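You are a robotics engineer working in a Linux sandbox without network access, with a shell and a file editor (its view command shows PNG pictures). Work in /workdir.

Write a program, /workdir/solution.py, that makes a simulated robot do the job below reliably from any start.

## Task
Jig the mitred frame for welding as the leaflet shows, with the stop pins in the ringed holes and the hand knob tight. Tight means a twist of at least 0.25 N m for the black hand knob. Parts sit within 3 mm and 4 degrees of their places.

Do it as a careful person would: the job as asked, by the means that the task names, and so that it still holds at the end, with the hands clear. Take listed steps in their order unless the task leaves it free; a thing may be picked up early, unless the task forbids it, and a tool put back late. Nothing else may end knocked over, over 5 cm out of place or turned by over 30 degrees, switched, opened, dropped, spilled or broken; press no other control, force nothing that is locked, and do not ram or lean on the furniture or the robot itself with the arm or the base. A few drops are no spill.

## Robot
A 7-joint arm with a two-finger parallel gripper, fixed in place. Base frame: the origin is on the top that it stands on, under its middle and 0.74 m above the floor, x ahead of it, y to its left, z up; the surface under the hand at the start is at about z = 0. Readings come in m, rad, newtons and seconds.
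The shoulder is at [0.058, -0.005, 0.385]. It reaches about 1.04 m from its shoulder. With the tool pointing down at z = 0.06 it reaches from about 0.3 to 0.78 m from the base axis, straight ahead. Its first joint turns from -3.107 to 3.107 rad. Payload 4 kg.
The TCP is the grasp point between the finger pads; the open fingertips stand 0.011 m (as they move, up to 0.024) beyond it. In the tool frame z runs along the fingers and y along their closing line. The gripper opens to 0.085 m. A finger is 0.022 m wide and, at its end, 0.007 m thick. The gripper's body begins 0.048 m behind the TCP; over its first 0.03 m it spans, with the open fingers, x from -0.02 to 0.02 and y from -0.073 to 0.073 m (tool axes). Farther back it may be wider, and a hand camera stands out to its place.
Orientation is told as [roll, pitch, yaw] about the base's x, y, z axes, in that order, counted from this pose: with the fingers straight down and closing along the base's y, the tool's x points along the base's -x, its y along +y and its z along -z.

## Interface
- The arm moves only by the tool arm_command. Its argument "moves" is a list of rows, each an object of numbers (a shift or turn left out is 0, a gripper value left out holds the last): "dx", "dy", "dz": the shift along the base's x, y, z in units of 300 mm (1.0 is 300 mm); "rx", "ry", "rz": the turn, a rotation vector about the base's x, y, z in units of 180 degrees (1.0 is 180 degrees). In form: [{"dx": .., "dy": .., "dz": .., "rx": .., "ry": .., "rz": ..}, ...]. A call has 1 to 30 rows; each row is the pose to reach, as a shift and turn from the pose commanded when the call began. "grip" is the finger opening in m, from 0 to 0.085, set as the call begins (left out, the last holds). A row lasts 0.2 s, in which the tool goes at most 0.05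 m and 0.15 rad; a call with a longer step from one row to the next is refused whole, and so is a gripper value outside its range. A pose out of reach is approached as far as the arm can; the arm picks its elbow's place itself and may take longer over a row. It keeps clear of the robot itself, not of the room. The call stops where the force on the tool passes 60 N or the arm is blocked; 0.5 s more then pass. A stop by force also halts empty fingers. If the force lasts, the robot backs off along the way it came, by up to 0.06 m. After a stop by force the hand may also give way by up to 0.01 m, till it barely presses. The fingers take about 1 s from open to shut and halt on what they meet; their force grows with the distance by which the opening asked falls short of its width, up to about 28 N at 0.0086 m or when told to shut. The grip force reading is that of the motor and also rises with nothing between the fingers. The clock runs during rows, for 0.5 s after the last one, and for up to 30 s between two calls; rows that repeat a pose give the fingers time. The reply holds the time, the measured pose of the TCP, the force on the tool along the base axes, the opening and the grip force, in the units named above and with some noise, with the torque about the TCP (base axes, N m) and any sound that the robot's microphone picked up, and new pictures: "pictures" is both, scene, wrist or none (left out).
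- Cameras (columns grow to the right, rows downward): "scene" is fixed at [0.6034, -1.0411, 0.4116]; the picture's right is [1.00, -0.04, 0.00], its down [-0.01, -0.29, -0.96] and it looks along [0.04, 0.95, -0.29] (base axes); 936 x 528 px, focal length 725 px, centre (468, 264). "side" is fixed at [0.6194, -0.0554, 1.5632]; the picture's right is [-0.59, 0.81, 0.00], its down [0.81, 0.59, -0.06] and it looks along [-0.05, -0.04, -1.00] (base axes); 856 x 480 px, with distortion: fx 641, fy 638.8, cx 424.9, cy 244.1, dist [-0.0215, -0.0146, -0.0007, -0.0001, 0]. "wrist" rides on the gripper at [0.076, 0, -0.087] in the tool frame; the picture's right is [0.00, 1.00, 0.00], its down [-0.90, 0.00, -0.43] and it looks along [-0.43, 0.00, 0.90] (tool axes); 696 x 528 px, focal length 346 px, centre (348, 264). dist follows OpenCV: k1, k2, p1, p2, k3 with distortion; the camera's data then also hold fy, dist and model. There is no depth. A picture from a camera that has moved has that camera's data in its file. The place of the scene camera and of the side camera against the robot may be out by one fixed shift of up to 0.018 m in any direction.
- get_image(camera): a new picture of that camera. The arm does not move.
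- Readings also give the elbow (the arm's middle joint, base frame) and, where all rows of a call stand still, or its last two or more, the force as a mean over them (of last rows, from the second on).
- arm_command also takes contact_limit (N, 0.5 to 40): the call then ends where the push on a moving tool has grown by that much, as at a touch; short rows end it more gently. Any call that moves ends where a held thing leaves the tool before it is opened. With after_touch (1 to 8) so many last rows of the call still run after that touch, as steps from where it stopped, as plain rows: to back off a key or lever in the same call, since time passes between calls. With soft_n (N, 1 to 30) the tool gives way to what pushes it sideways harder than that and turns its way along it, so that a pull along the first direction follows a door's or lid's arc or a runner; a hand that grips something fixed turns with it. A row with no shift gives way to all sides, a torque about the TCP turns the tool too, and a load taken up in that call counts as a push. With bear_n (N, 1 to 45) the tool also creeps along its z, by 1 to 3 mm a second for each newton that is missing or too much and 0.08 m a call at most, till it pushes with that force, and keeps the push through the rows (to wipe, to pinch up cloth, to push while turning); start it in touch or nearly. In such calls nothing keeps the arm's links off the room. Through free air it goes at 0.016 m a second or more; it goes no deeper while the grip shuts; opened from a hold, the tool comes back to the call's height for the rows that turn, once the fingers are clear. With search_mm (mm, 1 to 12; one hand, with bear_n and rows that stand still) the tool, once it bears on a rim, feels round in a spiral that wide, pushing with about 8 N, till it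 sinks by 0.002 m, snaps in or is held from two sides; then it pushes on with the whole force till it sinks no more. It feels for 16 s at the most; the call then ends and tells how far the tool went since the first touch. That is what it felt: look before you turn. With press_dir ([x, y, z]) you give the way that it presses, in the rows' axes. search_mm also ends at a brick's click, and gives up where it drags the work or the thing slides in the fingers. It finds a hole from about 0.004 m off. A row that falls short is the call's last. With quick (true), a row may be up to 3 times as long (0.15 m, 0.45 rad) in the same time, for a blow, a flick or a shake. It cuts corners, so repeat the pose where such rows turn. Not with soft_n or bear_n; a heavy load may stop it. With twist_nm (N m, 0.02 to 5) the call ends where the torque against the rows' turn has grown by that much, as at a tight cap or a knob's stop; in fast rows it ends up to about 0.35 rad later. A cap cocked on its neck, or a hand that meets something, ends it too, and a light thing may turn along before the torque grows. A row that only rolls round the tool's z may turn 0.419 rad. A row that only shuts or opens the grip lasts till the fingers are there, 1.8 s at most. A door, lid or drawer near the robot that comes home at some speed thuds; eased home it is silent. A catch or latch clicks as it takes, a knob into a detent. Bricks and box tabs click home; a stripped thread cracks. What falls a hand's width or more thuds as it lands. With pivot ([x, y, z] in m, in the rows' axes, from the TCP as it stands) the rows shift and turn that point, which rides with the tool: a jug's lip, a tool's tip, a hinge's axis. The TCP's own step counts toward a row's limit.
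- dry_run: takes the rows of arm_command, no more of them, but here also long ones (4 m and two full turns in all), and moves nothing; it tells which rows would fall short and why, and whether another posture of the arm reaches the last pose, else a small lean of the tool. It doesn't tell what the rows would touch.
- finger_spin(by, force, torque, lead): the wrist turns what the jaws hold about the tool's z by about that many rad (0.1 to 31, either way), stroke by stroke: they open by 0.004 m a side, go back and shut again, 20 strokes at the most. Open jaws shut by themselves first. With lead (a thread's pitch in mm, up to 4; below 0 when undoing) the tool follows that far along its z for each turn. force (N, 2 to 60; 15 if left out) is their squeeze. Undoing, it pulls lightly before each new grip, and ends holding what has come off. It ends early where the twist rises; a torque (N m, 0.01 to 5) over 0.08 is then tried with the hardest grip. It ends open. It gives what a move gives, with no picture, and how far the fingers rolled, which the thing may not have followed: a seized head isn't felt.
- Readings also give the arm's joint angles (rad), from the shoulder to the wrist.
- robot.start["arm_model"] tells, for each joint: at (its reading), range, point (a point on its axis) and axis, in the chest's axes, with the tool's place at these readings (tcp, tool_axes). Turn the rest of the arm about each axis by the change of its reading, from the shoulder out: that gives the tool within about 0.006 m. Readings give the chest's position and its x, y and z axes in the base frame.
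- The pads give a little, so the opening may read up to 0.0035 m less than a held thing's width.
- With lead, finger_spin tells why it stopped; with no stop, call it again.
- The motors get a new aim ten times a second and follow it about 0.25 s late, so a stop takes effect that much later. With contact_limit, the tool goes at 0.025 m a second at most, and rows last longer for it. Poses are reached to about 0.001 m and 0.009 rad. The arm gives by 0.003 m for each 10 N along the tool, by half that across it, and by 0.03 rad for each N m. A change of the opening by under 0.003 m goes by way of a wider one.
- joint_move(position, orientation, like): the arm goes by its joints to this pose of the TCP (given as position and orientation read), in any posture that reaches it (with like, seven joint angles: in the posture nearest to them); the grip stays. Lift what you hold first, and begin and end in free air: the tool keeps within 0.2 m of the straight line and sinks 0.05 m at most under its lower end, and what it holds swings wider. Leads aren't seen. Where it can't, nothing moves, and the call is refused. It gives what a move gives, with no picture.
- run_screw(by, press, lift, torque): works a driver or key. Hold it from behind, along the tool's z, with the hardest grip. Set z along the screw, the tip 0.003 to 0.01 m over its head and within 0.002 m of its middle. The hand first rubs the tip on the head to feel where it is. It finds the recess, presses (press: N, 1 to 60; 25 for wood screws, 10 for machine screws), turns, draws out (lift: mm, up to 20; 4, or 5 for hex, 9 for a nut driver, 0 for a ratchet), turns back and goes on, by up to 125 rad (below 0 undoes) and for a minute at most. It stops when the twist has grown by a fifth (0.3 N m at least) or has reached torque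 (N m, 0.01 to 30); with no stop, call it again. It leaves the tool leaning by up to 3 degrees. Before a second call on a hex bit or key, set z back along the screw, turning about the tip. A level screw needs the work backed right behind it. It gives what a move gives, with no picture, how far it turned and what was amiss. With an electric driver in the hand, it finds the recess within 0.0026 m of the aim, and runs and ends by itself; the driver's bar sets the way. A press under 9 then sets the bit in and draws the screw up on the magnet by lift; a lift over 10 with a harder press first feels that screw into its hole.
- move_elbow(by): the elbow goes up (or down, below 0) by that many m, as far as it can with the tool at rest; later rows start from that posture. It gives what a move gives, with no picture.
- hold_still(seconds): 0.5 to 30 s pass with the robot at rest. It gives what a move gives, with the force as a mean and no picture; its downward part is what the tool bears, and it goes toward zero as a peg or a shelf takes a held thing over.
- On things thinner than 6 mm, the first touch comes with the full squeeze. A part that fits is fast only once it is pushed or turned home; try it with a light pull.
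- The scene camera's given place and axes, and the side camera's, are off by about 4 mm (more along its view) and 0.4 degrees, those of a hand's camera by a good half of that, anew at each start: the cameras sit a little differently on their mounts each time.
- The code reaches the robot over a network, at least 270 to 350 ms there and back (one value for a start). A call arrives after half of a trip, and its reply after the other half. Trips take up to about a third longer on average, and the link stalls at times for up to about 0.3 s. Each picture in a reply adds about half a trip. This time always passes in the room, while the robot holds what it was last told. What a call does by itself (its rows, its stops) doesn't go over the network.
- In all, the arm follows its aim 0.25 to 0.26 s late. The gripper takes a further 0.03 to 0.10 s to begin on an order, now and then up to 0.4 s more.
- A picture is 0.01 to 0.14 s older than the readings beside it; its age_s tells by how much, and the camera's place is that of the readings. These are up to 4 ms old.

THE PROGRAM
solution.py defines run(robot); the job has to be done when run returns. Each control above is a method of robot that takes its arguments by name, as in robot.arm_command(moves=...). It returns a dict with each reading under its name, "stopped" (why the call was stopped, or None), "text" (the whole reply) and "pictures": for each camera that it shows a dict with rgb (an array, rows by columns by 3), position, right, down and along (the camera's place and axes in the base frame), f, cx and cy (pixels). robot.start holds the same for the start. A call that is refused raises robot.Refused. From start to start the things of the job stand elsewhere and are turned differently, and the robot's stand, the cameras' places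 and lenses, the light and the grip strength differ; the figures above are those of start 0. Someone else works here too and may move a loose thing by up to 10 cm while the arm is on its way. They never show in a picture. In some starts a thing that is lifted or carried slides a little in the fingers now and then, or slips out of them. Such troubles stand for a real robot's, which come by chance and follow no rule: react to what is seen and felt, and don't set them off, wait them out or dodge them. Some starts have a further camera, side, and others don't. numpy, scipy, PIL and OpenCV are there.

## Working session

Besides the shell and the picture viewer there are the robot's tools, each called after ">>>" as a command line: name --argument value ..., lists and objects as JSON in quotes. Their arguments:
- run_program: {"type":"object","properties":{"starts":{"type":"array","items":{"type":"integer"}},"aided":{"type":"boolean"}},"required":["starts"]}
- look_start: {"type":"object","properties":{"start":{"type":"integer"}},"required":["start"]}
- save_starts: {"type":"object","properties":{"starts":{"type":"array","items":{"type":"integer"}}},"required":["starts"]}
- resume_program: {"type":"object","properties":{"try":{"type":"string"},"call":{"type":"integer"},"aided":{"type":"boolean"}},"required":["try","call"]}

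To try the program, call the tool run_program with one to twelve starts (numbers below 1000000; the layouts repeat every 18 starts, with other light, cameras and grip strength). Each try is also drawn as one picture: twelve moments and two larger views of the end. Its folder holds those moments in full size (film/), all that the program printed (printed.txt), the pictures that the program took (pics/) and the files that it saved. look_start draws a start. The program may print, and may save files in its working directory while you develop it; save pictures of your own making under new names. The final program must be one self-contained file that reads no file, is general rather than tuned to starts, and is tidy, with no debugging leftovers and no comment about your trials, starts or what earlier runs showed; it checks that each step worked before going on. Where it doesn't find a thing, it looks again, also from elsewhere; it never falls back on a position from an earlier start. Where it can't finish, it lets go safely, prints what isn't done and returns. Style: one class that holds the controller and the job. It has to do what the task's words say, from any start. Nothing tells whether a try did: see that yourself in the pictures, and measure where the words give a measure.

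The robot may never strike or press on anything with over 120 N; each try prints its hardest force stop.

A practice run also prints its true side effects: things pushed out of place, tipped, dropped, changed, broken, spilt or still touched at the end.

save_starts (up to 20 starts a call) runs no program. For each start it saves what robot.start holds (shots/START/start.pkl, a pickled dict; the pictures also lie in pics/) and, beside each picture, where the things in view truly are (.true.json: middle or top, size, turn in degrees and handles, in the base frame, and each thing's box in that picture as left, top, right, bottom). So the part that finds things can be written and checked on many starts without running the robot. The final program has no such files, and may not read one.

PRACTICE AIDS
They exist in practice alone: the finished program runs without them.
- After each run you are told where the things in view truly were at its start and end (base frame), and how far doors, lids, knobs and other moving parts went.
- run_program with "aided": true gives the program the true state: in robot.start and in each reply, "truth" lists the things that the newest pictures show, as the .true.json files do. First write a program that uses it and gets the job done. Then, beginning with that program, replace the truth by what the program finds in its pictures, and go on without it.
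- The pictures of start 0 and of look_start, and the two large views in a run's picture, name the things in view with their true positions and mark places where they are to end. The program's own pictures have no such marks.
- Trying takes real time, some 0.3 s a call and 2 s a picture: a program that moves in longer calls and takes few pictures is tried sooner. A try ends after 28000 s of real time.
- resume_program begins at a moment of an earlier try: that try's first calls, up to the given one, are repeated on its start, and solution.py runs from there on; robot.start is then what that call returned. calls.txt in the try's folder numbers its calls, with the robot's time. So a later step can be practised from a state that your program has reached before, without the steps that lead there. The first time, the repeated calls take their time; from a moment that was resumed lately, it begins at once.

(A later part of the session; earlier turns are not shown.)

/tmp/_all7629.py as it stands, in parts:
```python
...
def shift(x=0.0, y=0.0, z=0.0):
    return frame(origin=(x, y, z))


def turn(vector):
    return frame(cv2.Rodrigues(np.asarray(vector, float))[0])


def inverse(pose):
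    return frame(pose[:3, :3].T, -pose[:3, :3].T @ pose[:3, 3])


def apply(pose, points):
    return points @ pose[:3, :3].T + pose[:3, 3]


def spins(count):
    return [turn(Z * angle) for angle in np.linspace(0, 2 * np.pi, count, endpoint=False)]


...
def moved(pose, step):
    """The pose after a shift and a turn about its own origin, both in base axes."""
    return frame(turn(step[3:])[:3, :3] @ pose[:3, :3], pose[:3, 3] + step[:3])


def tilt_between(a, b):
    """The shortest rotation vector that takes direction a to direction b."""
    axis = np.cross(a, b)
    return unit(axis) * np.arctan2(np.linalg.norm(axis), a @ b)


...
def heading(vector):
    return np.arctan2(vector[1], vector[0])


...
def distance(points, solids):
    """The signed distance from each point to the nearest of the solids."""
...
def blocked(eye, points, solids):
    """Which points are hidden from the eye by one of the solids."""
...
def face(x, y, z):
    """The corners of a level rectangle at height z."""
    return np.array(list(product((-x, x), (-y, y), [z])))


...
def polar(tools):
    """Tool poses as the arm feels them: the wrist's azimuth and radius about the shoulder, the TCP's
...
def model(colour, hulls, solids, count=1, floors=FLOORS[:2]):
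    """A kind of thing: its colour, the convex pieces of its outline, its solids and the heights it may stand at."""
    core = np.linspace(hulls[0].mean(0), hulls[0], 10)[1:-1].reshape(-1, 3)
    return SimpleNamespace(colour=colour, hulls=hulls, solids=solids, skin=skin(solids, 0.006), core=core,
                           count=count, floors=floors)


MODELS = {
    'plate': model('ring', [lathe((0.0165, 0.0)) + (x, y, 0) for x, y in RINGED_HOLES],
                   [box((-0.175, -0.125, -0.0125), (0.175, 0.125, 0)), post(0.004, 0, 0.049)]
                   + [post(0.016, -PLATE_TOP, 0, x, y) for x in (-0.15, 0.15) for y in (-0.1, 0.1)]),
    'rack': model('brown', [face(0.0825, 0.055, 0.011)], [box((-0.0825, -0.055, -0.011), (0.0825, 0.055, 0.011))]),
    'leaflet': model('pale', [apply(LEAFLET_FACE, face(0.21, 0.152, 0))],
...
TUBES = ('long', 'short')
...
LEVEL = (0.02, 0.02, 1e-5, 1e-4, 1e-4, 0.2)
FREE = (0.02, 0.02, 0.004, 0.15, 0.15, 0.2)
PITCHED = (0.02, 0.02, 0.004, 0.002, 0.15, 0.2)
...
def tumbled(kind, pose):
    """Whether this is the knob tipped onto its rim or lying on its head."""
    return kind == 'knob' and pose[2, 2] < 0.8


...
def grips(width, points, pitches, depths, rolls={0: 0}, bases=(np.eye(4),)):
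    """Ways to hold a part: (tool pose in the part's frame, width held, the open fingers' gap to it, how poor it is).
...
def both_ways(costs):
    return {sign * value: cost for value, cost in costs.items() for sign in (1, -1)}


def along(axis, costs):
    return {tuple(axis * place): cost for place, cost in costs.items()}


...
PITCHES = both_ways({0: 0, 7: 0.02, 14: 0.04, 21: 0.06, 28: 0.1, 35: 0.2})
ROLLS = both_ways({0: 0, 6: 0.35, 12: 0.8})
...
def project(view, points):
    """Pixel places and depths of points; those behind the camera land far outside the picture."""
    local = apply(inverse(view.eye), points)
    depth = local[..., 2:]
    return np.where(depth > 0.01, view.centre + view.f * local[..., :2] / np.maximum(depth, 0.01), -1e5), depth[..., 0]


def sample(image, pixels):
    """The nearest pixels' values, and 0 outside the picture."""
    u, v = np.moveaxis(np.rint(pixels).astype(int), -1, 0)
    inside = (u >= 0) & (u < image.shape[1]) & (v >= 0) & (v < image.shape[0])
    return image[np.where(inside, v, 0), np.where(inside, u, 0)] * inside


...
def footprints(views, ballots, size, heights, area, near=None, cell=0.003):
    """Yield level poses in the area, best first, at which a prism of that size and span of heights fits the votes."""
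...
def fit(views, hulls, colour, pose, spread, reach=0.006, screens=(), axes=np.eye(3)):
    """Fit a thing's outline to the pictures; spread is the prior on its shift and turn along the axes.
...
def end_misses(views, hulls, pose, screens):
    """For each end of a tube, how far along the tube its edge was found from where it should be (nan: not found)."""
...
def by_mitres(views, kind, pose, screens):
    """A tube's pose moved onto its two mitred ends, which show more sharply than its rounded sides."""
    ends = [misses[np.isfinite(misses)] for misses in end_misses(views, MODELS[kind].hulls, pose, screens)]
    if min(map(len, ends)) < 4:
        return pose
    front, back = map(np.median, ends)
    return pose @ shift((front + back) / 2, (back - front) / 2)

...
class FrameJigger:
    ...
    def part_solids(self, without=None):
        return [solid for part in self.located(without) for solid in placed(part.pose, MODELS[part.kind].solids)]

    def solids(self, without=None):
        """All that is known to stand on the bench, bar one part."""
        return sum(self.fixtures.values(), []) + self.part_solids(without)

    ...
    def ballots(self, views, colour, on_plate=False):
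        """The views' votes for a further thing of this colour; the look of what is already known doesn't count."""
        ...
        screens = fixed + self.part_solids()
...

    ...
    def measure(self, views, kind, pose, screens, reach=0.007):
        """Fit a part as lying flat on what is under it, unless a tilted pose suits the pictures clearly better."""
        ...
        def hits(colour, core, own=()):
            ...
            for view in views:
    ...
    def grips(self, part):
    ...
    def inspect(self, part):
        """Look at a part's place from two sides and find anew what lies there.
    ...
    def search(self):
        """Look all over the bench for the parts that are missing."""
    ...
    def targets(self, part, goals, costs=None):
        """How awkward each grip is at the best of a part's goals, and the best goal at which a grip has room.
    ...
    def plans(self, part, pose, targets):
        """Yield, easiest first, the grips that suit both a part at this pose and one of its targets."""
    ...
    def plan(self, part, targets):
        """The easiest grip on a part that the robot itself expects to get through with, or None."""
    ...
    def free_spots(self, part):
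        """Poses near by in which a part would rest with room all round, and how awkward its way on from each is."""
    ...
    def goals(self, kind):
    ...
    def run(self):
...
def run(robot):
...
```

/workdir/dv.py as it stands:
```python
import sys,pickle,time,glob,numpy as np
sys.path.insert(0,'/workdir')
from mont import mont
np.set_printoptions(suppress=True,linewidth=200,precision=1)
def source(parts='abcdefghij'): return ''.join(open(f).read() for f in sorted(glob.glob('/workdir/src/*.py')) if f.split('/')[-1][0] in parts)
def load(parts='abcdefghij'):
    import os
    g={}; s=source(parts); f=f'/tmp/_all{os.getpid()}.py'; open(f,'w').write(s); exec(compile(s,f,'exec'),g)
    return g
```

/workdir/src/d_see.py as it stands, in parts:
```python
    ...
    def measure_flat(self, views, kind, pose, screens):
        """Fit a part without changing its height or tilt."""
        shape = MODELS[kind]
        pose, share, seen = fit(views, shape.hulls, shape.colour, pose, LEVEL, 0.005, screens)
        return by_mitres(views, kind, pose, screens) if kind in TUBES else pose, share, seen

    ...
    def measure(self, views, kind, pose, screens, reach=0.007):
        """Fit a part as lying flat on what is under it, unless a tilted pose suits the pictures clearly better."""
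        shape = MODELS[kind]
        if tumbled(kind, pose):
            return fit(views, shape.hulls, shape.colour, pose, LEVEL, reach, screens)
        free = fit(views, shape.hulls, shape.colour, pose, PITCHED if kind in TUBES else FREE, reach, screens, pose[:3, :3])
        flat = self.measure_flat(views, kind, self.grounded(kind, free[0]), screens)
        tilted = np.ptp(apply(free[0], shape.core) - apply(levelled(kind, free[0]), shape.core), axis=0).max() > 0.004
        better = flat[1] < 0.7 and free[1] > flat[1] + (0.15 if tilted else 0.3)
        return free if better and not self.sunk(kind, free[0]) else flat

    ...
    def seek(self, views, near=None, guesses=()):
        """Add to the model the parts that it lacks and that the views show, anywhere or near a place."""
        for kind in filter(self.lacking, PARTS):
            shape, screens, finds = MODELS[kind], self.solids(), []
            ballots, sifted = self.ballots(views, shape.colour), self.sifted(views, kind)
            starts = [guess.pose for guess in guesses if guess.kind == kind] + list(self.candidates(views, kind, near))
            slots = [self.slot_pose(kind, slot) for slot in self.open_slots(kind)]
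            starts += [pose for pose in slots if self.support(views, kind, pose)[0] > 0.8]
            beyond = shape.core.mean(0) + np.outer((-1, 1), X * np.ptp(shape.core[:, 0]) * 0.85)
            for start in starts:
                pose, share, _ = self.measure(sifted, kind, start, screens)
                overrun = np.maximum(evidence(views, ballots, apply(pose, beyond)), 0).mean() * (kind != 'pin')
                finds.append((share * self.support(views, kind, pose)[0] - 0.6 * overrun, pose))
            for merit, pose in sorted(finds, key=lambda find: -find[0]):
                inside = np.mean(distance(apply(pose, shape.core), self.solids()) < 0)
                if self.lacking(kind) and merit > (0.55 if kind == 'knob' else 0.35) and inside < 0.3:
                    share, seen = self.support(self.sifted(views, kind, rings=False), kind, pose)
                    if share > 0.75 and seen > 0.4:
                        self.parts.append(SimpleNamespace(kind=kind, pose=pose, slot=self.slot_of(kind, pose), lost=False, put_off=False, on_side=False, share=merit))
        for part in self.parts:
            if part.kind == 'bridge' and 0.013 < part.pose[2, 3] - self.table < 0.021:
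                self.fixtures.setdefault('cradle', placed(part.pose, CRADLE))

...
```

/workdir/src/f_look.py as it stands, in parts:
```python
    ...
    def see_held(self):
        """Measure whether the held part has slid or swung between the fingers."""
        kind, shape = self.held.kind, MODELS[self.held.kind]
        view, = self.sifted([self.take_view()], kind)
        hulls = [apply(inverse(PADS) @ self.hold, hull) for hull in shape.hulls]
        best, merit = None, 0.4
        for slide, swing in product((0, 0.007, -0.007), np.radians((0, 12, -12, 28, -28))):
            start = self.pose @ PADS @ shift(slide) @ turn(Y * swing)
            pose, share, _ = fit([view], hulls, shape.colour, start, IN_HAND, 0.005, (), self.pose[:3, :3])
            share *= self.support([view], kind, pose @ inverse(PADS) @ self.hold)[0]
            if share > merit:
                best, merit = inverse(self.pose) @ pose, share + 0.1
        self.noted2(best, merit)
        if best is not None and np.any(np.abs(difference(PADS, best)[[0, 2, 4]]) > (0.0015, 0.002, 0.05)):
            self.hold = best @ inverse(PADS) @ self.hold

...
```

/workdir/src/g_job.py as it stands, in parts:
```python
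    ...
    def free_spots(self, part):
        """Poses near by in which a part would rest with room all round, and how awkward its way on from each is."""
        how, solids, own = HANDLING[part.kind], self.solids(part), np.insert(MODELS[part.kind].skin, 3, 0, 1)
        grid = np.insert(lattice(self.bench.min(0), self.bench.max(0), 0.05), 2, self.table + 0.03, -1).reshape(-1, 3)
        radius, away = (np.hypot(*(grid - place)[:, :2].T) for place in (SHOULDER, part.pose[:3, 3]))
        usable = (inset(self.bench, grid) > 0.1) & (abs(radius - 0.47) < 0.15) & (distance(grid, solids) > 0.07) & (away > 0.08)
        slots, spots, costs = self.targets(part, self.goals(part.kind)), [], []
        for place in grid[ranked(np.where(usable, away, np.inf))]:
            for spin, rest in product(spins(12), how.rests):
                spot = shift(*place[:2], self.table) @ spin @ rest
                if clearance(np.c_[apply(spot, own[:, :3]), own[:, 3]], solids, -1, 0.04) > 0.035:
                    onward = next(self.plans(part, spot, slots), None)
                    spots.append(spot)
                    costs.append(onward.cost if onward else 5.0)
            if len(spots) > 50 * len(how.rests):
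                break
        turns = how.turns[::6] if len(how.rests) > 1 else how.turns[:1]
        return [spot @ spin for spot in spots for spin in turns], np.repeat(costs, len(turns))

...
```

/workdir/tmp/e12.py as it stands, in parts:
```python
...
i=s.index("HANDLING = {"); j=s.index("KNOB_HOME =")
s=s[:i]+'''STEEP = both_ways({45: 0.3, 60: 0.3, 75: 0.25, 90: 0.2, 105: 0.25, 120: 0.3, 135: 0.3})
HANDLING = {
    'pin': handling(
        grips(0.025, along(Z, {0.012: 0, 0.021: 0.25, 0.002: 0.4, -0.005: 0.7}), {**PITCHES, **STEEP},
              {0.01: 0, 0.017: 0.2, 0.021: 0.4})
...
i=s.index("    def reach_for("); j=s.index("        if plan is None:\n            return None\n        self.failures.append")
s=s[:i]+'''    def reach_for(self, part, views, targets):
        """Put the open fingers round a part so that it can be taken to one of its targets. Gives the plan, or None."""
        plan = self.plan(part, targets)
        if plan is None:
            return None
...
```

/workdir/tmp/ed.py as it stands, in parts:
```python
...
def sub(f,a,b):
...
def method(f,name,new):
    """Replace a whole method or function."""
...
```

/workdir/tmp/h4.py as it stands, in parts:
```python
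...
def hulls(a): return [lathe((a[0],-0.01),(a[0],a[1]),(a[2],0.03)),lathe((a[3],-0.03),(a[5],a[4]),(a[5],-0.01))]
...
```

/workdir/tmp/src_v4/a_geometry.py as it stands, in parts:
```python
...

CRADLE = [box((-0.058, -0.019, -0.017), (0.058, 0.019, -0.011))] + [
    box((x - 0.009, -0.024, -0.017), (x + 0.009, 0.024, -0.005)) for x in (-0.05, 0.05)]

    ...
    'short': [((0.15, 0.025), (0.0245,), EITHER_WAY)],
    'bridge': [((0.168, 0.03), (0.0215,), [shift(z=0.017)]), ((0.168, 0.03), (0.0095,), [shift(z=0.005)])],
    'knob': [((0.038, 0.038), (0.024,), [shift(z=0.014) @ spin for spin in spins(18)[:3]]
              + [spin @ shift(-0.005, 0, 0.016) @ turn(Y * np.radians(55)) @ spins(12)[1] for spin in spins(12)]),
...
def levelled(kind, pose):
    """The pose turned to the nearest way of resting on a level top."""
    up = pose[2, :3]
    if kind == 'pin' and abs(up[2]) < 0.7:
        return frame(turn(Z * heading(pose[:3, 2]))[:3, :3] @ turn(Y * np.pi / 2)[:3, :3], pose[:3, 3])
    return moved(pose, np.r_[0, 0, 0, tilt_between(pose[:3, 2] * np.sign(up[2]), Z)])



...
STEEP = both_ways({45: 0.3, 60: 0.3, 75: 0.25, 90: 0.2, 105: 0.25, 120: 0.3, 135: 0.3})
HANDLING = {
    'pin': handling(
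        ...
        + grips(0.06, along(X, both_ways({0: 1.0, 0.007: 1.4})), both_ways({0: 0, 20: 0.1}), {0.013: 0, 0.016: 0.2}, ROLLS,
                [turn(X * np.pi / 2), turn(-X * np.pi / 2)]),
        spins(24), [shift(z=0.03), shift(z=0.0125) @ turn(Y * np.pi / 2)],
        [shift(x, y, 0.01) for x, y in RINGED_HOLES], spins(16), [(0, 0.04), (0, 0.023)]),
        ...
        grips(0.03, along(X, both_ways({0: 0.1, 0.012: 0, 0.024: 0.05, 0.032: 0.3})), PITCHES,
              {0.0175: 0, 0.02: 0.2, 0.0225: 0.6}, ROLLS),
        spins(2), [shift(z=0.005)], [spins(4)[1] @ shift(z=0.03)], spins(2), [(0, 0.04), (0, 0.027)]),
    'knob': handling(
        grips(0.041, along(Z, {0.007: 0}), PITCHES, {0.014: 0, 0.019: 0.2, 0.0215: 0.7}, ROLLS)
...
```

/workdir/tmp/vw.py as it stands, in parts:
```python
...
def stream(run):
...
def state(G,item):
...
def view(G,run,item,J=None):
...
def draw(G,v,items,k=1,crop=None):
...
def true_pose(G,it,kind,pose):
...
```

```bash
cd /workdir/tmp; cat > e1.py <<'E'
from ed import *
sub(A,"""    'bridge': [((0.168, 0.03), (0.0215,), [shift(z=0.017)]), ((0.168, 0.03), (0.0095,), [shift(z=0.005)])],
""","""    'bridge': [((0.168, 0.03), (0.0215,), [shift(z=0.017)]), ((0.168, 0.03), (0.0095,), [shift(z=0.005)]),
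               ((0.168, 0.01), (0.012, 0.028), [shift(z=0.015) @ turn(X * np.pi / 2)])],
""")
sub(A,"""    return moved(pose, np.r_[0, 0, 0, tilt_between(pose[:3, 2] * np.sign(up[2]), Z)])
""","""    axis = 1 if kind == 'bridge' and abs(up[1]) > abs(up[2]) else 2
    return moved(pose, np.r_[0, 0, 0, tilt_between(pose[:3, axis] * np.sign(up[axis]), Z)])


def hulls_at(kind, pose):
    \"\"\"The pieces of a part's outline: a bridge that stands on its edge shows all of its body.\"\"\"
    if kind == 'bridge' and abs(pose[2, 1]) > 0.55:
        return [np.r_[face(0.084, 0.015, -0.005), face(0.084, 0.015, 0.005)]]
    return MODELS[kind].hulls
""")
sub(A,"""              {0.0175: 0, 0.02: 0.2, 0.0225: 0.6}, ROLLS),
        spins(2), [shift(z=0.005)], [spins(4)[1]""","""              {0.0175: 0, 0.02: 0.2, 0.0225: 0.6}, ROLLS)
        + grips(0.01, along(X, both_ways({0: 0.1, 0.015: 0.1, 0.03: 0.3})), PITCHES, {0.025: 0, 0.029: 0.3}, bases=SIDEWAYS),
        spins(2), [shift(z=0.005), shift(z=0.0152) @ turn(X * np.radians(55))], [spins(4)[1]""")
sub(A,"""ROLLS,
                [turn(X * np.pi / 2), turn(-X * np.pi / 2)]),""","""ROLLS,
                SIDEWAYS),""")
sub(A,"HANDLING = {","SIDEWAYS = [turn(X * np.pi / 2), turn(-X * np.pi / 2)]\nHANDLING = {")
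sub(G,"turns = how.turns[::6] if len(how.rests) > 1 else how.turns[:1]","turns = how.turns[::max(len(how.turns) // 4, 1)]")
sub(D,"""        shape = MODELS[kind]
        pose, share, seen = fit(views, shape.hulls, shape.colour, pose, LEVEL, 0.005, screens)""","""        pose, share, seen = fit(views, hulls_at(kind, pose), MODELS[kind].colour, pose, LEVEL, 0.005, screens)""")
sub(D,"free = fit(views, shape.hulls, shape.colour, pose, PITCHED if kind in TUBES else FREE, reach, screens, pose[:3, :3])",
 "free = fit(views, hulls_at(kind, pose), shape.colour, pose, PITCHED if kind in TUBES else FREE, reach, screens, pose[:3, :3])")
sub(F,"for hull in shape.hulls]\n        best","for hull in hulls_at(kind, self.pose @ self.hold)]\n        best")
sub(D,"if part.kind == 'bridge' and 0.013 < part.pose[2, 3] - self.table < 0.021:","if part.kind == 'bridge' and 0.013 < part.pose[2, 3] - self.table < 0.021 and part.pose[2, 2] > 0.99:")
sub(D,"""                pose, share, _ = self.measure(sifted, kind, start, screens)
""","""                pose, share, seen = self.measure(sifted, kind, start, screens)
                share *= min(0.6 + 0.4 * seen, 1)
""")
E
python3 e1.py; cat > t19.py <<'E'
# replay inspections: python3 t19.py kind run...
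from vw import *
import re,time
G=dv.load(); globals().update(G)
np.set_printoptions(suppress=True,precision=1,linewidth=200)
for r in sys.argv[2:]:
    S=stream(r)
    for line in open(f'/workdir/runs/{r}/dev.txt'):
        m=re.search(r'v(\d+)\] inspect ('+sys.argv[1]+r') \(([^)]*)\) ',line)
        if not m: continue
        n=int(m[1]); kind=m[2]; J=state(G,S[n-1])
        for p in J.parts: p.on_side=False; p.put_off=False
        part=min([p for p in J.parts if p.kind==kind],key=lambda p:np.linalg.norm(p.pose[:3,3]*1000-eval(m[3])))
        V=[view(G,r,S[k-1],J) for k in (n-1,n)]; it=iter(V)
        J.look_at=lambda *a,**k: next(it)
        t0=time.time(); f,_=J.inspect(part)
        if f is None: print(r,n,kind,'NOT FOUND'); continue
        t=true_pose(G,S[n-1],kind,f.pose)
        print(r,n,kind,f'q{f.share:.2f}','SIDE' if f.on_side else '','err',(f.pose[:3,3]-t['centre'])@f.pose[:3,:3]*1000,f'tilt {np.degrees(np.arccos(f.pose[2,2].clip(-1,1))):.0f}/',t['tilt'],f'{time.time()-t0:.1f}s')
E
python3 t19.py 'bridge|knob' 020_start56 020_start37 019_start81 018_start54; python3 t9.py 020_start37:135,136
```

```text
020_start56 86 bridge q0.88  err [-0.3 -0.2  0.3] tilt 0/ 0 0.7s
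020_start56 89 bridge q0.45  err [-27.1 -24.8   7.6] tilt 58/ 90 1.5s
020_start56 91 bridge q0.54  err [-0.5  0.3 -0.4] tilt 90/ 90 1.4s
020_start37 121 bridge q0.82  err [ 1.9 -0.5  0.7] tilt 0/ 0 0.8s
020_start37 124 bridge q0.99  err [-0.4  0.  -0. ] tilt 13/ 13 2.1s
020_start37 126 bridge q0.98  err [-0.4  0.1 -0.8] tilt 13/ 13 2.2s
020_start37 133 knob q0.92  err [ 0.3 -0.8  0.7] tilt 0/ 0 1.4s
020_start37 136 knob NOT FOUND
020_start37 146 knob q0.65  err [-1.5  0.1 -0.7] tilt 55/ 55 2.3s
020_start37 149 knob q0.82  err [-0.1  0.4  0.7] tilt 0/ 0 1.5s
020_start37 151 knob q0.76  err [ 0.7 -0.1  0.7] tilt 0/ 0 1.6s
019_start81 16 knob q0.93  err [-0.6 -0.2  0.3] tilt 0/ 0 2.2s
019_start81 75 bridge q0.99  err [-0.2  0.2  0.3] tilt 0/ 0 0.8s
019_start81 78 bridge q0.90  err [  1.3   6.8 -11.7] tilt 0/ 9 0.6s
019_start81 80 bridge q0.96  err [ 0.3 -0.1 -0.1] tilt 9/ 9 0.8s
019_start81 87 knob q0.93  err [-0.1  0.   0.3] tilt 0/ 0 2.5s
019_start81 90 knob q0.84  err [-0.1  1.1 -0.3] tilt 180/ 180 1.5s
019_start81 92 knob q0.80  err [-0.4  0.5 -0.3] tilt 180/ 180 1.5s
019_start81 95 knob q0.94  err [-1.1 -0.  -0.8] tilt 55/ 54 2.5s
019_start81 98 knob q0.97  err [0.2 0.2 0.3] tilt 0/ 0 1.5s
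018_start54 87 bridge q0.98  err [-0.4 -0.7 -0.1] tilt 0/ 0 0.8s
018_start54 94 knob q0.89  err [ 0.1  0.5 -0.1] tilt 0/ 0 2.3s
018_start54 97 knob q0.93  err [ 0.1 -0.  -0.1] tilt 0/ 0 1.5s
018_start54 100 knob q0.84  err [-0.6  0.1 -1. ] tilt 55/ 54 1.5s
018_start54 102 knob q0.93  err [-0.7  0.5 -1.4] tilt 55/ 54 1.4s
018_start54 105 knob q0.78  err [-0.5  0.6 -1.2] tilt 55/ 55 1.6s
018_start54 125 knob q0.62  err [-0.5  0.1 -0.8] tilt 55/ 55 2.5s
018_start54 135 knob q0.70  err [-0.5  0.2 -0.9] tilt 55/ 55 2.4s
018_start54 138 knob q0.80  err [-0.5  0.6 -1.2] tilt 55/ 55 2.3s
018_start54 150 knob q0.74  err [-0.5  0.1 -0.9] tilt 55/ 55 2.4s
018_start54 170 knob q0.71  err [-0.4  0.2 -0.8] tilt 55/ 55 2.5s
018_start54 190 knob q0.70  err [-0.5  0.3 -1. ] tilt 55/ 55 2.5s
018_start54 200 knob q0.63  err [-0.5  0.  -0.8] tilt 55/ 55 2.3s
018_start54 203 knob q0.87  err [-0.7  0.6 -1.5] tilt 55/ 55 1.4s
018_start54 215 knob q0.89  err [-0.8  0.5 -1.5] tilt 55/ 55 1.5s
018_start54 225 knob q0.88  err [-0.8  0.4 -1.4] tilt 55/ 55 1.5s
018_start54 237 knob q0.88  err [-0.6  0.6 -1.3] tilt 55/ 55 1.5s
018_start54 247 knob q0.88  err [-0.7  0.5 -1.5] tilt 55/ 55 1.4s
018_start54 259 knob q0.88  err [-0.7  0.4 -1.3] tilt 55/ 55 1.5s
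018_start54 269 knob q0.89  err [-0.7  0.5 -1.3] tilt 55/ 55 1.4s
start37:135,136 true 55 0.058 -> [] 33 3s | t55 q0.38 s0.97 | t0 q0.30 s0.93 | t180 q0.36 s0.07
```

View /workdir/tmp/o.png

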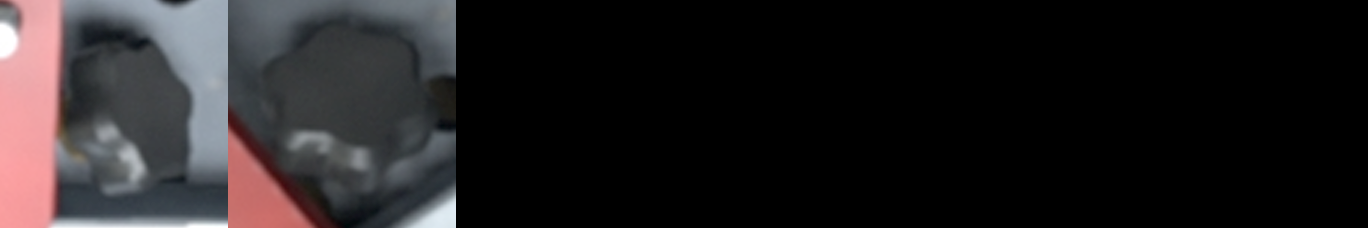

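```bash
cd /workdir/tmp; cat > t20.py <<'E'
from vw import *
G=dv.load(); globals().update(G)
np.set_printoptions(suppress=True,precision=1,linewidth=200)
r='020_start56'; S=stream(r); J=state(G,S[90]); J.parts=[p for p in J.parts if p.kind!='bridge']
t=[t for t in S[90][5] if 'bridge' in t['name']][0]; print(t)
P=shift(*t['centre'])@turn(Z*np.radians(t['yaw']))@turn(X*np.pi/2)
boxh=[np.r_[face(0.084,0.015,0.005),face(0.084,0.015,-0.005)]]; top=[apply(turn(-X*np.pi/2),face(0.084,0.005,0.015))]
ims=[]
for ns in ((88,89),(90,91)):
    V=[view(G,r,S[k-1],J) for k in ns]
    for h in (boxh,top):
        p,q,s=fit(V,h,'red',P,LEVEL,0.005,J.solids()); print(ns,q,s,(p-P)[:3,3]*1000)
    for v in V:
        ims.append(np.vstack([draw(G,v,[(boxh,P,(0,255,0))],2,(P[:3,3],100,110))[:440,:400],draw(G,SimpleNamespace(**{**vars(v),'rgb':np.uint8(np.repeat(v.maps['red'][...,None]*160,3,2))}),[],2,(P[:3,3],100,110))[:440,:400]]))
    b=J.ballots(V,'red',True)
    top_=apply(J.plate, 1.12 * face(0.175, 0.125, 0)[[0, 2, 3, 1]])[:, :2]
    print([ (c[:3,3]*1000,np.degrees(heading(c[:3,0])).round()) for c in footprints(V,b,(0.168,0.01),(0.079,0.095),top_,P[:2,3])])
cv2.imwrite('o.png',np.hstack([cv2.copyMakeBorder(i,0,880-i.shape[0],0,400-i.shape[1],0) for i in ims]))
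E
python3 t20.py
```

```text
{'name': 'red clamp bridge', 'centre': [0.372, 0.08, 0.082], 'size': [0.168, 0.03, 0.01], 'yaw': -97.0, 'tilt': 90, 'foot_top_z': [0.067, 0.097]}
(88, 89) 0.5502935060602706 2.0 [-0.7 -0.5 -0. ]
(88, 89) 0.9747751611464968 2.0 [-0.7 -0.6 -0. ]
[(array([371.4,  78. ,   0. ]), np.float64(82.0))]
(90, 91) 0.7023468228802072 2.0 [-0.4 -0.4 -0. ]
(90, 91) 0.9718290995844868 2.0 [-0.4 -0.4 -0. ]
[(array([371.4,  78. ,   0. ]), np.float64(82.0))]
```

View /workdir/tmp/o.png

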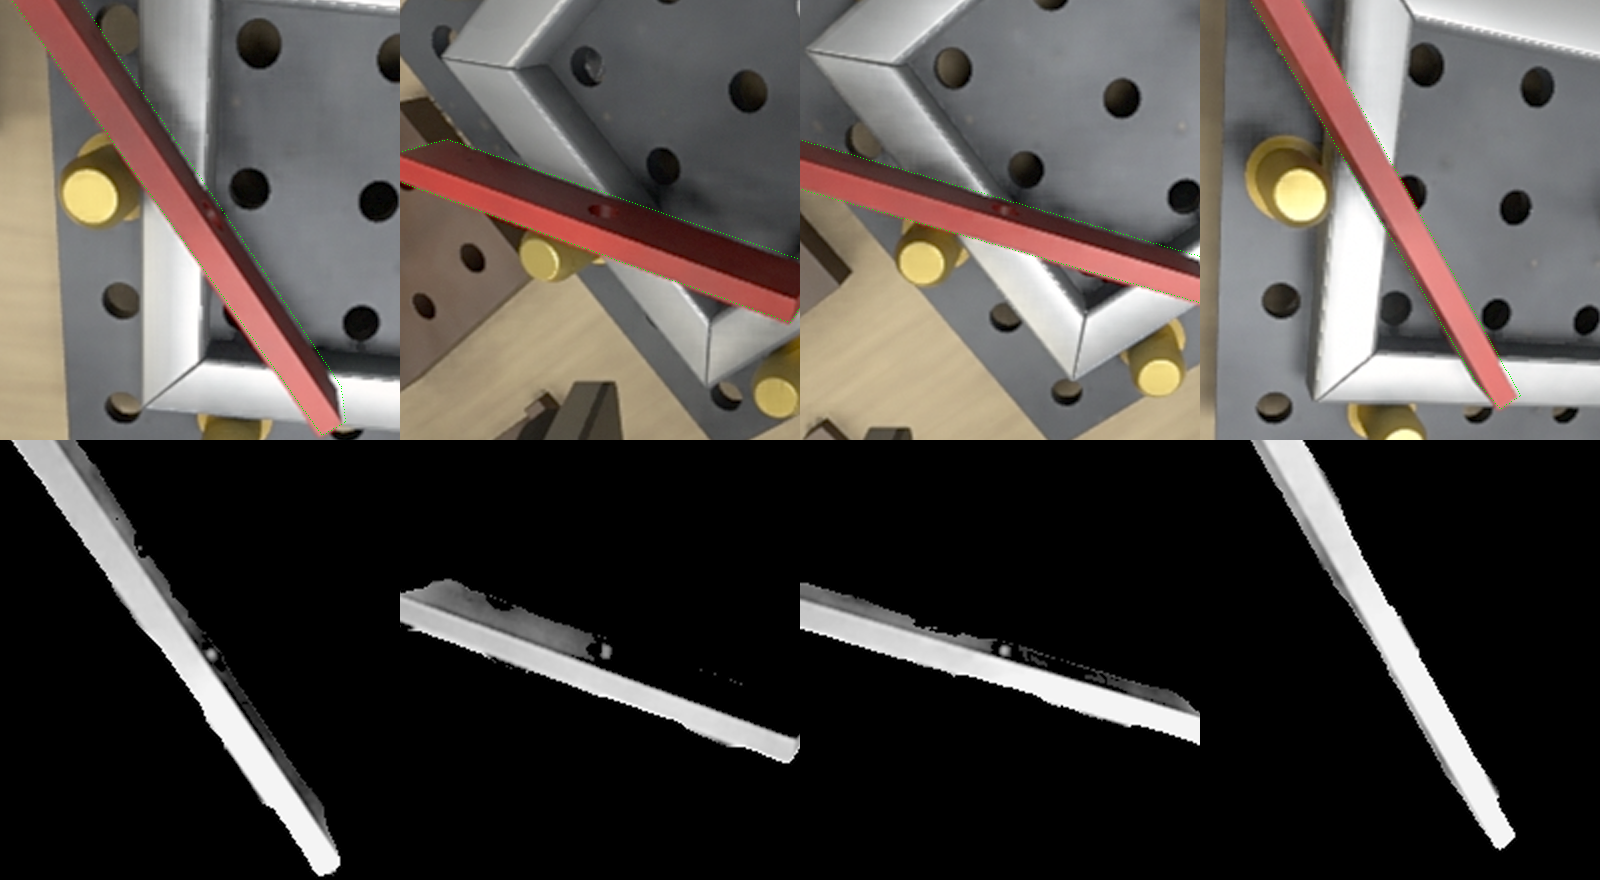

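```bash
cd /workdir/tmp; cat > e1.py <<'E'
from ed import *
method(A,'hulls_at','''
def shape_at(kind, pose):
    """The model of a part at this pose: a bridge that stands on its edge shows its narrow face."""
    return ON_EDGE[pose[2, 1] > 0] if kind == 'bridge' and abs(pose[2, 1]) > 0.7 else MODELS[kind]
''')
sub(A,"""
CRADLE = """,""" 
ON_EDGE = {up: model('red', [face(0.084, 0.005, 0.015 if up else -0.015)[:, [0, 2, 1]]], MODELS['bridge'].solids)
           for up in (True, False)}
CRADLE = """[1:])
sub(A,"((0.168, 0.01), (0.012, 0.028),","((0.168, 0.01), (0.0295,),")
sub(D,"""        pose, share, seen = fit(views, hulls_at(kind, pose), MODELS[kind].colour, pose, LEVEL, 0.005, screens)""","""        shape = shape_at(kind, pose)
        pose, share, seen = fit(views, shape.hulls, shape.colour, pose, LEVEL, 0.005, screens)""")
sub(D,"fit(views, hulls_at(kind, pose), shape.colour","fit(views, shape.hulls, shape.colour")
sub(D,"""        shape = MODELS[kind]
        if tumbled(kind, pose):""","""        shape = shape_at(kind, pose)
        if tumbled(kind, pose):""")
sub(D,"""        shape = MODELS[kind]
        found = hits(""","""        shape = shape_at(kind, pose)
        found = hits(""")
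sub(F,"for hull in hulls_at(kind, self.pose @ self.hold)]\n        best","for hull in shape.hulls]\n        best")
sub(F,"kind, shape = self.held.kind, MODELS[self.held.kind]","kind, shape = self.held.kind, shape_at(self.held.kind, self.pose @ self.hold)")
sub(D,"merit > (0.55 if kind == 'knob' else 0.35)","merit > max(0.35, (0.65 - 0.1 * self.scans) * (kind == 'knob'))")
E
python3 e1.py;python3 t19.py 'bridge' 020_start56 020_start37 019_start81 018_start54
cat > t21.py <<'E'
from vw import *
import time
G=dv.load(); globals().update(G)
np.set_printoptions(suppress=True,precision=2,linewidth=200)
r='020_start56'; S=stream(r); J=state(G,S[90]); V=[view(G,r,S[k-1],J) for k in (90,91)]; it=iter(V)
for p in J.parts: p.on_side=False
J.look_at=lambda *a,**k: next(it); J.feasible=lambda s:True
p,_=J.inspect([p for p in J.parts if p.kind=='bridge'][0])
t0=time.time(); print(J.plan(p,J.targets(p,J.goals('bridge'))),time.time()-t0)
T=J.targets(p,*J.free_spots(p)); print(time.time()-t0)
pl=J.plan(p,T); print(pl,time.time()-t0); print(polar(pl.goal@inverse(pl.start)@pl.tool))
E
python3 t21.py
```

```text
020_start56 86 bridge q0.88  err [-0.3 -0.2  0.3] tilt 0/ 0 0.7s
020_start56 89 bridge q0.97  err [-0.8  0.3 -0.5] tilt 90/ 90 1.8s
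020_start56 91 bridge q0.94  err [-0.5  0.3 -0.3] tilt 90/ 90 1.6s
020_start37 121 bridge q0.82  err [ 1.9 -0.5  0.7] tilt 0/ 0 0.7s
020_start37 124 bridge q0.99  err [-0.4  0.  -0. ] tilt 13/ 13 2.0s
020_start37 126 bridge q0.98  err [-0.4  0.1 -0.8] tilt 13/ 13 1.9s
019_start81 75 bridge q0.99  err [-0.2  0.2  0.3] tilt 0/ 0 0.7s
019_start81 78 bridge q0.90  err [  1.3   6.8 -11.7] tilt 0/ 9 0.7s
019_start81 80 bridge q0.96  err [ 0.3 -0.1 -0.1] tilt 9/ 9 0.8s
018_start54 87 bridge q0.98  err [-0.4 -0.7 -0.1] tilt 0/ 0 0.7s
None 0.005382061004638672
108.33987593650818
namespace(start=array([[ 0.13,  0.  ,  0.99,  0.37],
       [ 0.99,  0.  , -0.13,  0.08],
       [-0.  ,  1.  , -0.  ,  0.08],
       [ 0.  ,  0.  ,  0.  ,  1.  ]]), tool=array([[ 0.13,  0.99, -0.  ,  0.37],
       [ 0.99, -0.13, -0.  ,  0.08],
       [-0.  , -0.  , -1.  ,  0.11],
       [ 0.  ,  0.  ,  0.  ,  1.  ]]), before=array([[ 0.13,  0.99, -0.  ,  0.37],
       [ 0.99, -0.13, -0.  ,  0.08],
       [-0.  , -0.  , -1.  ,  0.16],
       [ 0.  ,  0.  ,  0.  ,  1.  ]]), width=np.float64(0.01), opening=np.float64(0.028), slide=array([0., 0., 0.]), goal=array([[ 0.87,  0.29, -0.41,  0.36],
       [-0.5 ,  0.5 , -0.71, -0.29],
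       [ 0.  ,  0.82,  0.57,  0.02],
       [ 0.  ,  0.  ,  0.  ,  1.  ]]), cost=np.float64(5.70510776947524)) 108.38160181045532
[-0.3   0.41  0.04 -0.13 -0.56 -0.22]
```

```bash
cd /workdir/tmp; cat > e1.py <<'E'
from ed import *
sub(G,"onward = next(self.plans(part, spot, slots), None)","onward = next(self.plans(part, spot, slots), None) if np.abs(rest[2, :3]).max() > 0.99 else None")
E
python3 e1.py; python3 t21.py | grep -v "^ " | cut -c1-100; cat > t22.py <<'E'
from vw import *
G=dv.load(); globals().update(G)
np.set_printoptions(suppress=True,precision=1,linewidth=200)
ims=[]
for r,n,kind in (('020_start37',92,'short'),('020_start37',115,'long'),('020_start37',79,'short'),('020_start37',103,'short')):
    S=stream(r); J=state(G,S[n-1]); J2=state(G,S[n]); v=view(G,r,S[n-1],J)
    p=min([p for p in J.parts if p.kind==kind and p.pose[2,3]>0.05],key=lambda p:np.linalg.norm(p.pose[:2,3]-J.pose[:2,3]))
    pose=fit([v],MODELS[kind].hulls,'steel',p.pose,LEVEL,0.005,J.solids(p))[0]
    t=true_pose(G,S[n-1],kind,pose); e=lambda P:(P[:3,3]-t['centre'])@P[:3,:3]*1000
    print(r,n,kind,'start',e(p.pose),'fit',e(pose),'mitres',e(by_mitres([v],kind,pose,J.solids(p))),[m*1000 for m in end_misses([v],MODELS[kind].hulls,pose,J.solids(p))])
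    ims.append(draw(G,v,[(MODELS[kind].hulls,pose,(0,0,255))],1))
cv2.imwrite('o.png',np.vstack([np.hstack(ims[:2]),np.hstack(ims[2:])]))
E
python3 t22.py
```

```text
None 0.00666499137878418
3.8744559288024902
namespace(start=array([[ 0.13,  0.  ,  0.99,  0.37],
[-0.3   0.41  0.04 -0.13 -0.56 -0.22]
020_start37 92 short start [ 1.  -0.   0.2] fit [ 2.1 -0.6  0.2] mitres [ 2.1 -0.6  0.2] [array([3.1, 5.2, 7.3, nan, nan, nan, nan, nan, nan, nan, nan]), array([-0.1, -0.1, -0.1, -0.1, -0.1, -0.1, -0.1,  0.1,  0. ,  0. ,  0. ,  0. , -0. , -0. ,  0. ,  0.1,  0. ,  0.1])]
020_start37 115 long start [-0.6  0.6  0.2] fit [-6.4 -0.5  0.2] mitres [-6.4 -0.5  0.2] [array([nan, nan, nan, nan, nan, nan, nan, nan, nan, nan, nan, nan, nan, nan, 3.2]), array([ nan,  nan,  nan,  nan,  nan,  nan, -6.1, -3.4, -0.6,  1.3])]
020_start37 79 short start [-1.3  1.8  0.2] fit [ 2.1 -0.4  0.2] mitres [ 2.1 -0.4  0.2] [array([4.3, 6.8, nan, nan, nan, nan, nan, nan, nan, nan]), array([-0.1, -0. , -0. , -0. , -0.1, -0. , -0.1,  0. , -0. , -0. ,  0. ,  0. , -0.1,  0.1,  0. ])]
020_start37 103 short start [-0.5  0.1  0.2] fit [ 1.9 -1.   0.2] mitres [ 1.9 -1.   0.2] [array([nan, nan, nan, nan, nan, nan, nan, nan, nan, nan, nan]), array([nan, nan, nan, nan, nan, nan])]
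```

View /workdir/tmp/o.png

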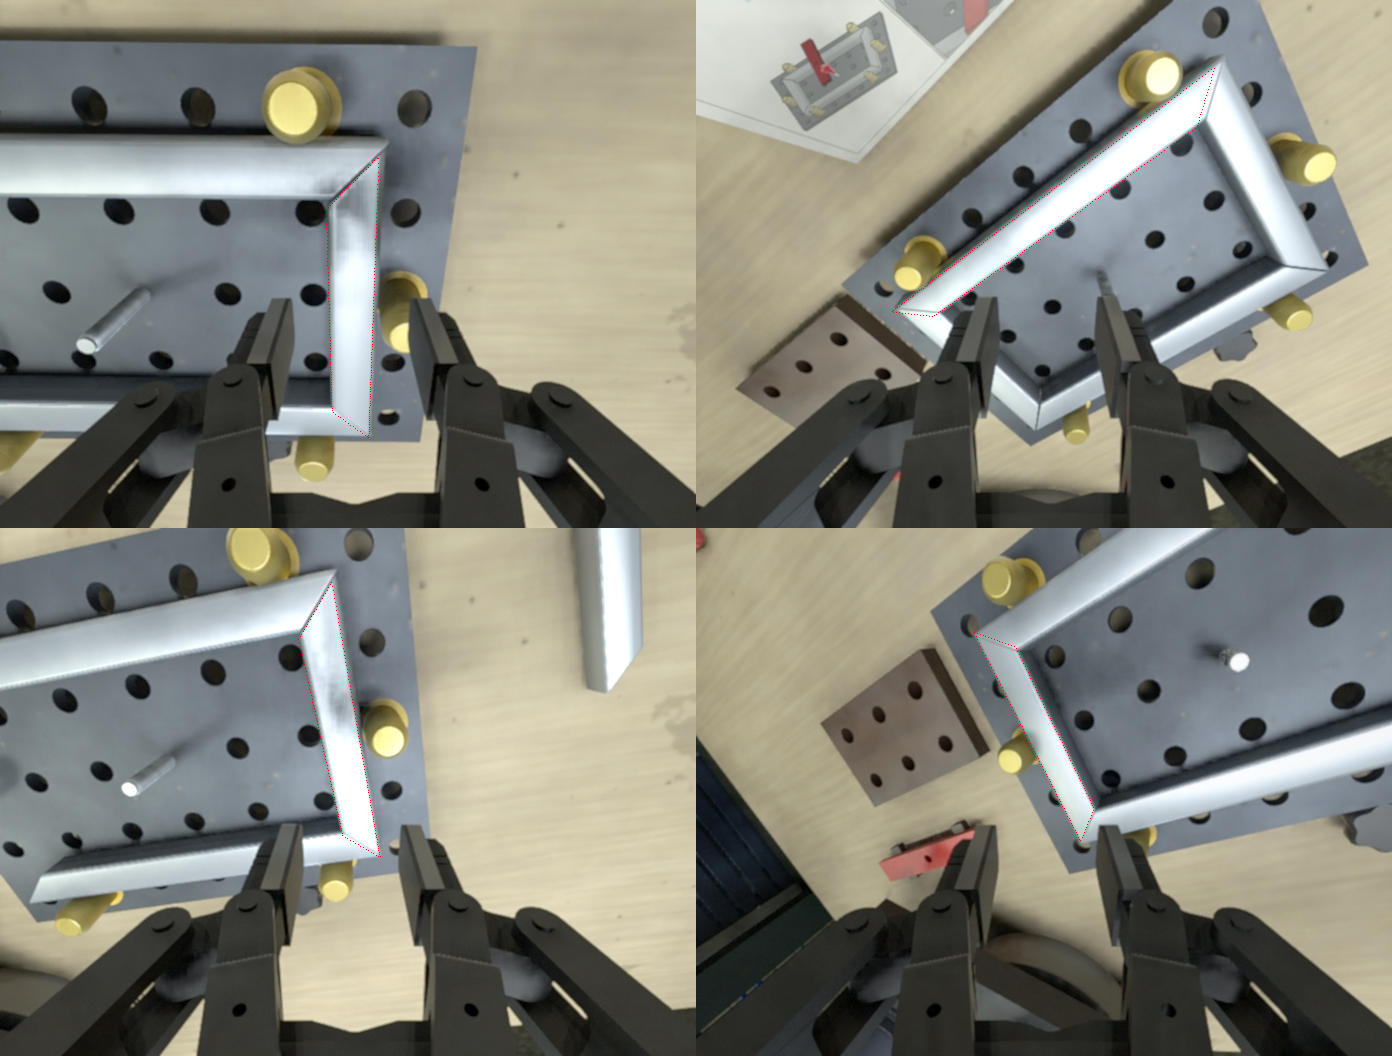

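```bash
cd /workdir/tmp; cat > t23.py <<'E'
from vw import *
import re,os
G=dv.load(); globals().update(G)
cv2.setNumThreads(1)
np.set_printoptions(suppress=True,precision=1,linewidth=200)
def collect():
    out=[]
    for r in '013_start21 013_start22 018_start54 019_start81 020_start37 020_start56'.split():
        S=stream(r); seen=set()
        for line in open(f'/workdir/runs/{r}/dev.txt'):
            m=re.search(r'v(\d+)\] +(check (long|short)|verified|inspect (long|short))',line)
            if not m or (m[1],m[2]) in seen: continue
            seen.add((m[1],m[2])); n=int(m[1]); J=state(G,S[n-1])
            V=[view(G,r,S[k-1],J) for k in ((n,) if m[3] else (n-1,n))]
            for v in V: v.masks=None; v.maps={'steel':v.maps['steel']}
            for p in J.parts:
                if p.kind in TUBES and not p.lost and (m[2]=='verified' and p.slot is not None or p.kind in (m[3],m[4])):
                    T=[t for t in S[n-1][5] if p.kind in t['name']]
                    if not T: continue
                    t=min(T,key=lambda t:np.linalg.norm(t['centre']-p.pose[:3,3]))
                    if t['tilt'] not in (0,180) or np.linalg.norm(t['centre']-p.pose[:3,3])>0.007: continue
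                    if m[2]!='verified' and np.linalg.norm(project(V[-1],p.pose[:3,3])[0]-(348,230))>90: continue
                    butted=distance(apply(p.pose,MODELS[p.kind].hulls[0]),J.part_solids(p)).min()<0.012
                    out.append((r,n,m[2].split()[0],p.kind,p.pose,V,J.solids(p),np.array(t['centre']),butted))
    return out
pickle.dump(collect(),open('tubes.pkl','wb'))
E
python3 t23.py; cat > t24.py <<'E'
from vw import *
G=dv.load(); globals().update(G)
cv2.setNumThreads(1)
np.set_printoptions(suppress=True,precision=1,linewidth=200)
D=pickle.load(open('tubes.pkl','rb'))
def seam(views, kind, pose, end, screens):
    offsets, ys = np.arange(-0.008, 0.008, 0.00025), np.linspace(-0.007, 0.007, 8)[:, None]
    xs = end * (MODELS[kind].hulls[0][:, 0].max() - 0.0113 + ys + offsets)
    points, drops = apply(pose, np.stack(np.broadcast_arrays(xs, ys, 0.0123), -1)), np.zeros(len(offsets) - 4)
    for view in views:
        pixels = project(view, points)[0]
        seen = sample(view.clear, pixels).all(1) & ~blocked(view.eye[:3, 3], points[:, 24], screens)
        level = np.log(20 + map_coordinates(view.rgb[..., 1], (pixels[..., 1], pixels[..., 0]), np.float32, order=1))
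        drops += np.sum((level[:, :-4] - level[:, 4:])[seen], 0) / 8
    best = np.argmax(drops * (1 - W * np.abs(offsets[2:-2])))
    return (offsets[best + 2] if drops[best] > TH else np.nan), drops[best]
W,TH=float(sys.argv[1]),float(sys.argv[2])
rng=np.random.default_rng(0); R=[]
for r,n,what,kind,pose,V,scr,c,butted in D:
    p0=pose
    p=fit(V,MODELS[kind].hulls,'steel',p0,LEVEL,0.005,scr)[0]
    old=by_mitres(V,kind,p,scr)
    q=p@shift(apply(inverse(p),p0[:3,3])[0]) if butted else p
    (f,a),(b,bb)=(seam(V,kind,q,e,scr) for e in (1,-1))
    if np.isfinite(f+b): new=q@shift((f-b)/2,-(f+b)/2)
    elif np.isfinite(f): new=q@shift(f)
    elif np.isfinite(b): new=q@shift(-b)
    else: new=q
    e=lambda P:((P[:3,3]-c)@P[:3,:3]*1000)[:2]
    R.append((butted,*e(old),*e(new),*e(q)))
    if '-v' in sys.argv and (np.abs(e(new)).max()>1.3 or np.abs(e(old)).max()>1.6): print(r,n,what,kind,butted,'old',e(old),'new',e(new),'q',e(q),f'{f*1000:.1f} {b*1000:.1f} drops {a:.2f} {bb:.2f}')
R=np.array(R)
np.set_printoptions(precision=2)
for b in (0,1):
    x=R[R[:,0]==b,1:]; print('butted',b,len(x),'mean',x.mean(0),'rms',np.sqrt((x**2).mean(0)),'max',np.abs(x).max(0))
E
python3 t24.py 40 0.06 -v
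```

```text
013_start21 74 inspect short False old [ 1.2 -0.4] new [ 1.4 -0.6] q [ 1.5 -0.7] -0.2 0.0 drops 0.33 1.01
013_start21 83 inspect short False old [-0.2 -3.5] new [ 0.1 -3.2] q [-0.3 -3.6] 0.0 -0.7 drops 0.51 0.43
013_start21 104 verified long True old [-1.2 -0.2] new [-1.6 -0.2] q [-1.1 -0.2] nan 0.5 drops 0.00 1.17
013_start22 77 inspect short False old [-1.5  0. ] new [-1.5 -0.1] q [-1.5  0.1] 0.3 0.3 drops 1.02 0.47
013_start22 89 verified short True old [ 2.5 -3.5] new [-0.9 -0.3] q [-3.2 -1.3] 1.3 -3.2 drops 0.36 0.87
018_start54 64 check long False old [-1.7  0.2] new [-1.6 -0. ] q [-2.4 -0.5] 0.3 -1.2 drops 0.46 0.28
018_start54 79 check short True old [0.9 0.1] new [ 1.4 -0.6] q [ 1.4 -1.6] -1.0 -1.0 drops 0.86 0.65
020_start37 70 verified long False old [ 1.4 -1.3] new [ 1.1 -1.4] q [ 1.4 -1.1] 0.0 0.5 drops 0.41 0.34
020_start37 79 check short True old [ 2.1 -0.4] new [0.3 1.3] q [-1.3 -0.4] 0.0 -3.2 drops 0.09 0.47
020_start37 81 inspect short True old [-0.1  1.3] new [-0.5  1.6] q [2.1 1.3] -3.0 2.3 drops 0.13 0.31
020_start37 89 inspect short True old [0.7 0.9] new [0.  1.5] q [-0.1  0.9] -0.5 -0.7 drops 0.13 0.37
020_start37 89 verified long True old [1.2 0.1] new [1.5 0.1] q [-0.5  0.1] 2.0 nan drops 0.45 0.04
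020_start37 89 verified long True old [-1.6 -0.1] new [-0.5  0.5] q [-0.6 -0.1] -0.5 -0.7 drops 0.26 0.10
020_start37 89 verified short True old [0.7 0.9] new [0.  1.5] q [-0.1  0.9] -0.5 -0.7 drops 0.13 0.37
020_start37 89 verified short True old [ 1.2 -2.3] new [ 0.8 -2.3] q [-0.5 -2.3] nan -1.2 drops 0.06 0.25
020_start37 93 check short True old [-0.  -0.9] new [1.9 0.2] q [ 5.  -0.9] -4.2 2.0 drops 0.53 0.28
020_start37 95 inspect short True old [1.3 0.5] new [ 0.1 -1.6] q [-0.   0.5] 2.3 2.0 drops 0.91 0.31
020_start37 103 inspect short True old [-2.6 -0.9] new [0.  0.9] q [-0.5 -0.9] -1.2 -2.2 drops 0.25 0.13
020_start37 103 verified long True old [-2.5  0.1] new [-0.1  0.1] q [0.9 0.1] nan 1.0 drops 0.00 0.19
020_start37 103 verified short True old [-2.6 -0.9] new [0.  0.9] q [-0.5 -0.9] -1.2 -2.2 drops 0.25 0.13
020_start37 111 inspect long True old [-1.2 -0.1] new [-2.7 -2.2] q [ 0.9 -0.1] -1.5 5.8 drops 0.90 0.09
020_start37 111 verified long True old [-1.2 -0.1] new [-2.7 -2.2] q [ 0.9 -0.1] -1.5 5.8 drops 0.90 0.09
020_start37 113 inspect long True old [-0.8  0.1] new [-2.6 -2.3] q [-1.2  0.1] 1.0 3.8 drops 0.99 0.09
020_start37 115 check long True old [-6.4 -0.5] new [-0.8  0.9] q [-0.6 -0.5] -1.5 -1.2 drops 0.22 0.14
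020_start37 117 inspect long True old [-5.8 -0.4] new [-0.4  0.6] q [-6.4 -0.4] 5.0 -7.0 drops 0.25 0.18
020_start37 131 verified short True old [-2.4 -1.2] new [ 0.1 -0.2] q [ 1.1 -1.2] -2.0 0.0 drops 0.33 0.34
020_start37 131 verified long True old [-2.4  0.3] new [-1.   0.6] q [-1.   0.3] -0.2 -0.2 drops 0.41 0.21
020_start56 56 inspect long False old [-1.3 -0.7] new [-2.6  0.5] q [-2.6  0.5] nan 0.0 drops 0.04 0.77
butted 0 69 mean [-0.22  0.14 -0.2  -0.02 -0.22 -0.29] rms [0.64 0.68 0.71 0.64 1.02 0.81] max [1.69 3.46 2.59 3.23 2.59 3.61]
butted 1 90 mean [-0.19 -0.2  -0.19 -0.11 -0.44 -0.38] rms [1.32 0.76 0.78 0.81 1.48 0.78] max [6.41 3.53 2.74 2.3  6.41 2.3 ]
```

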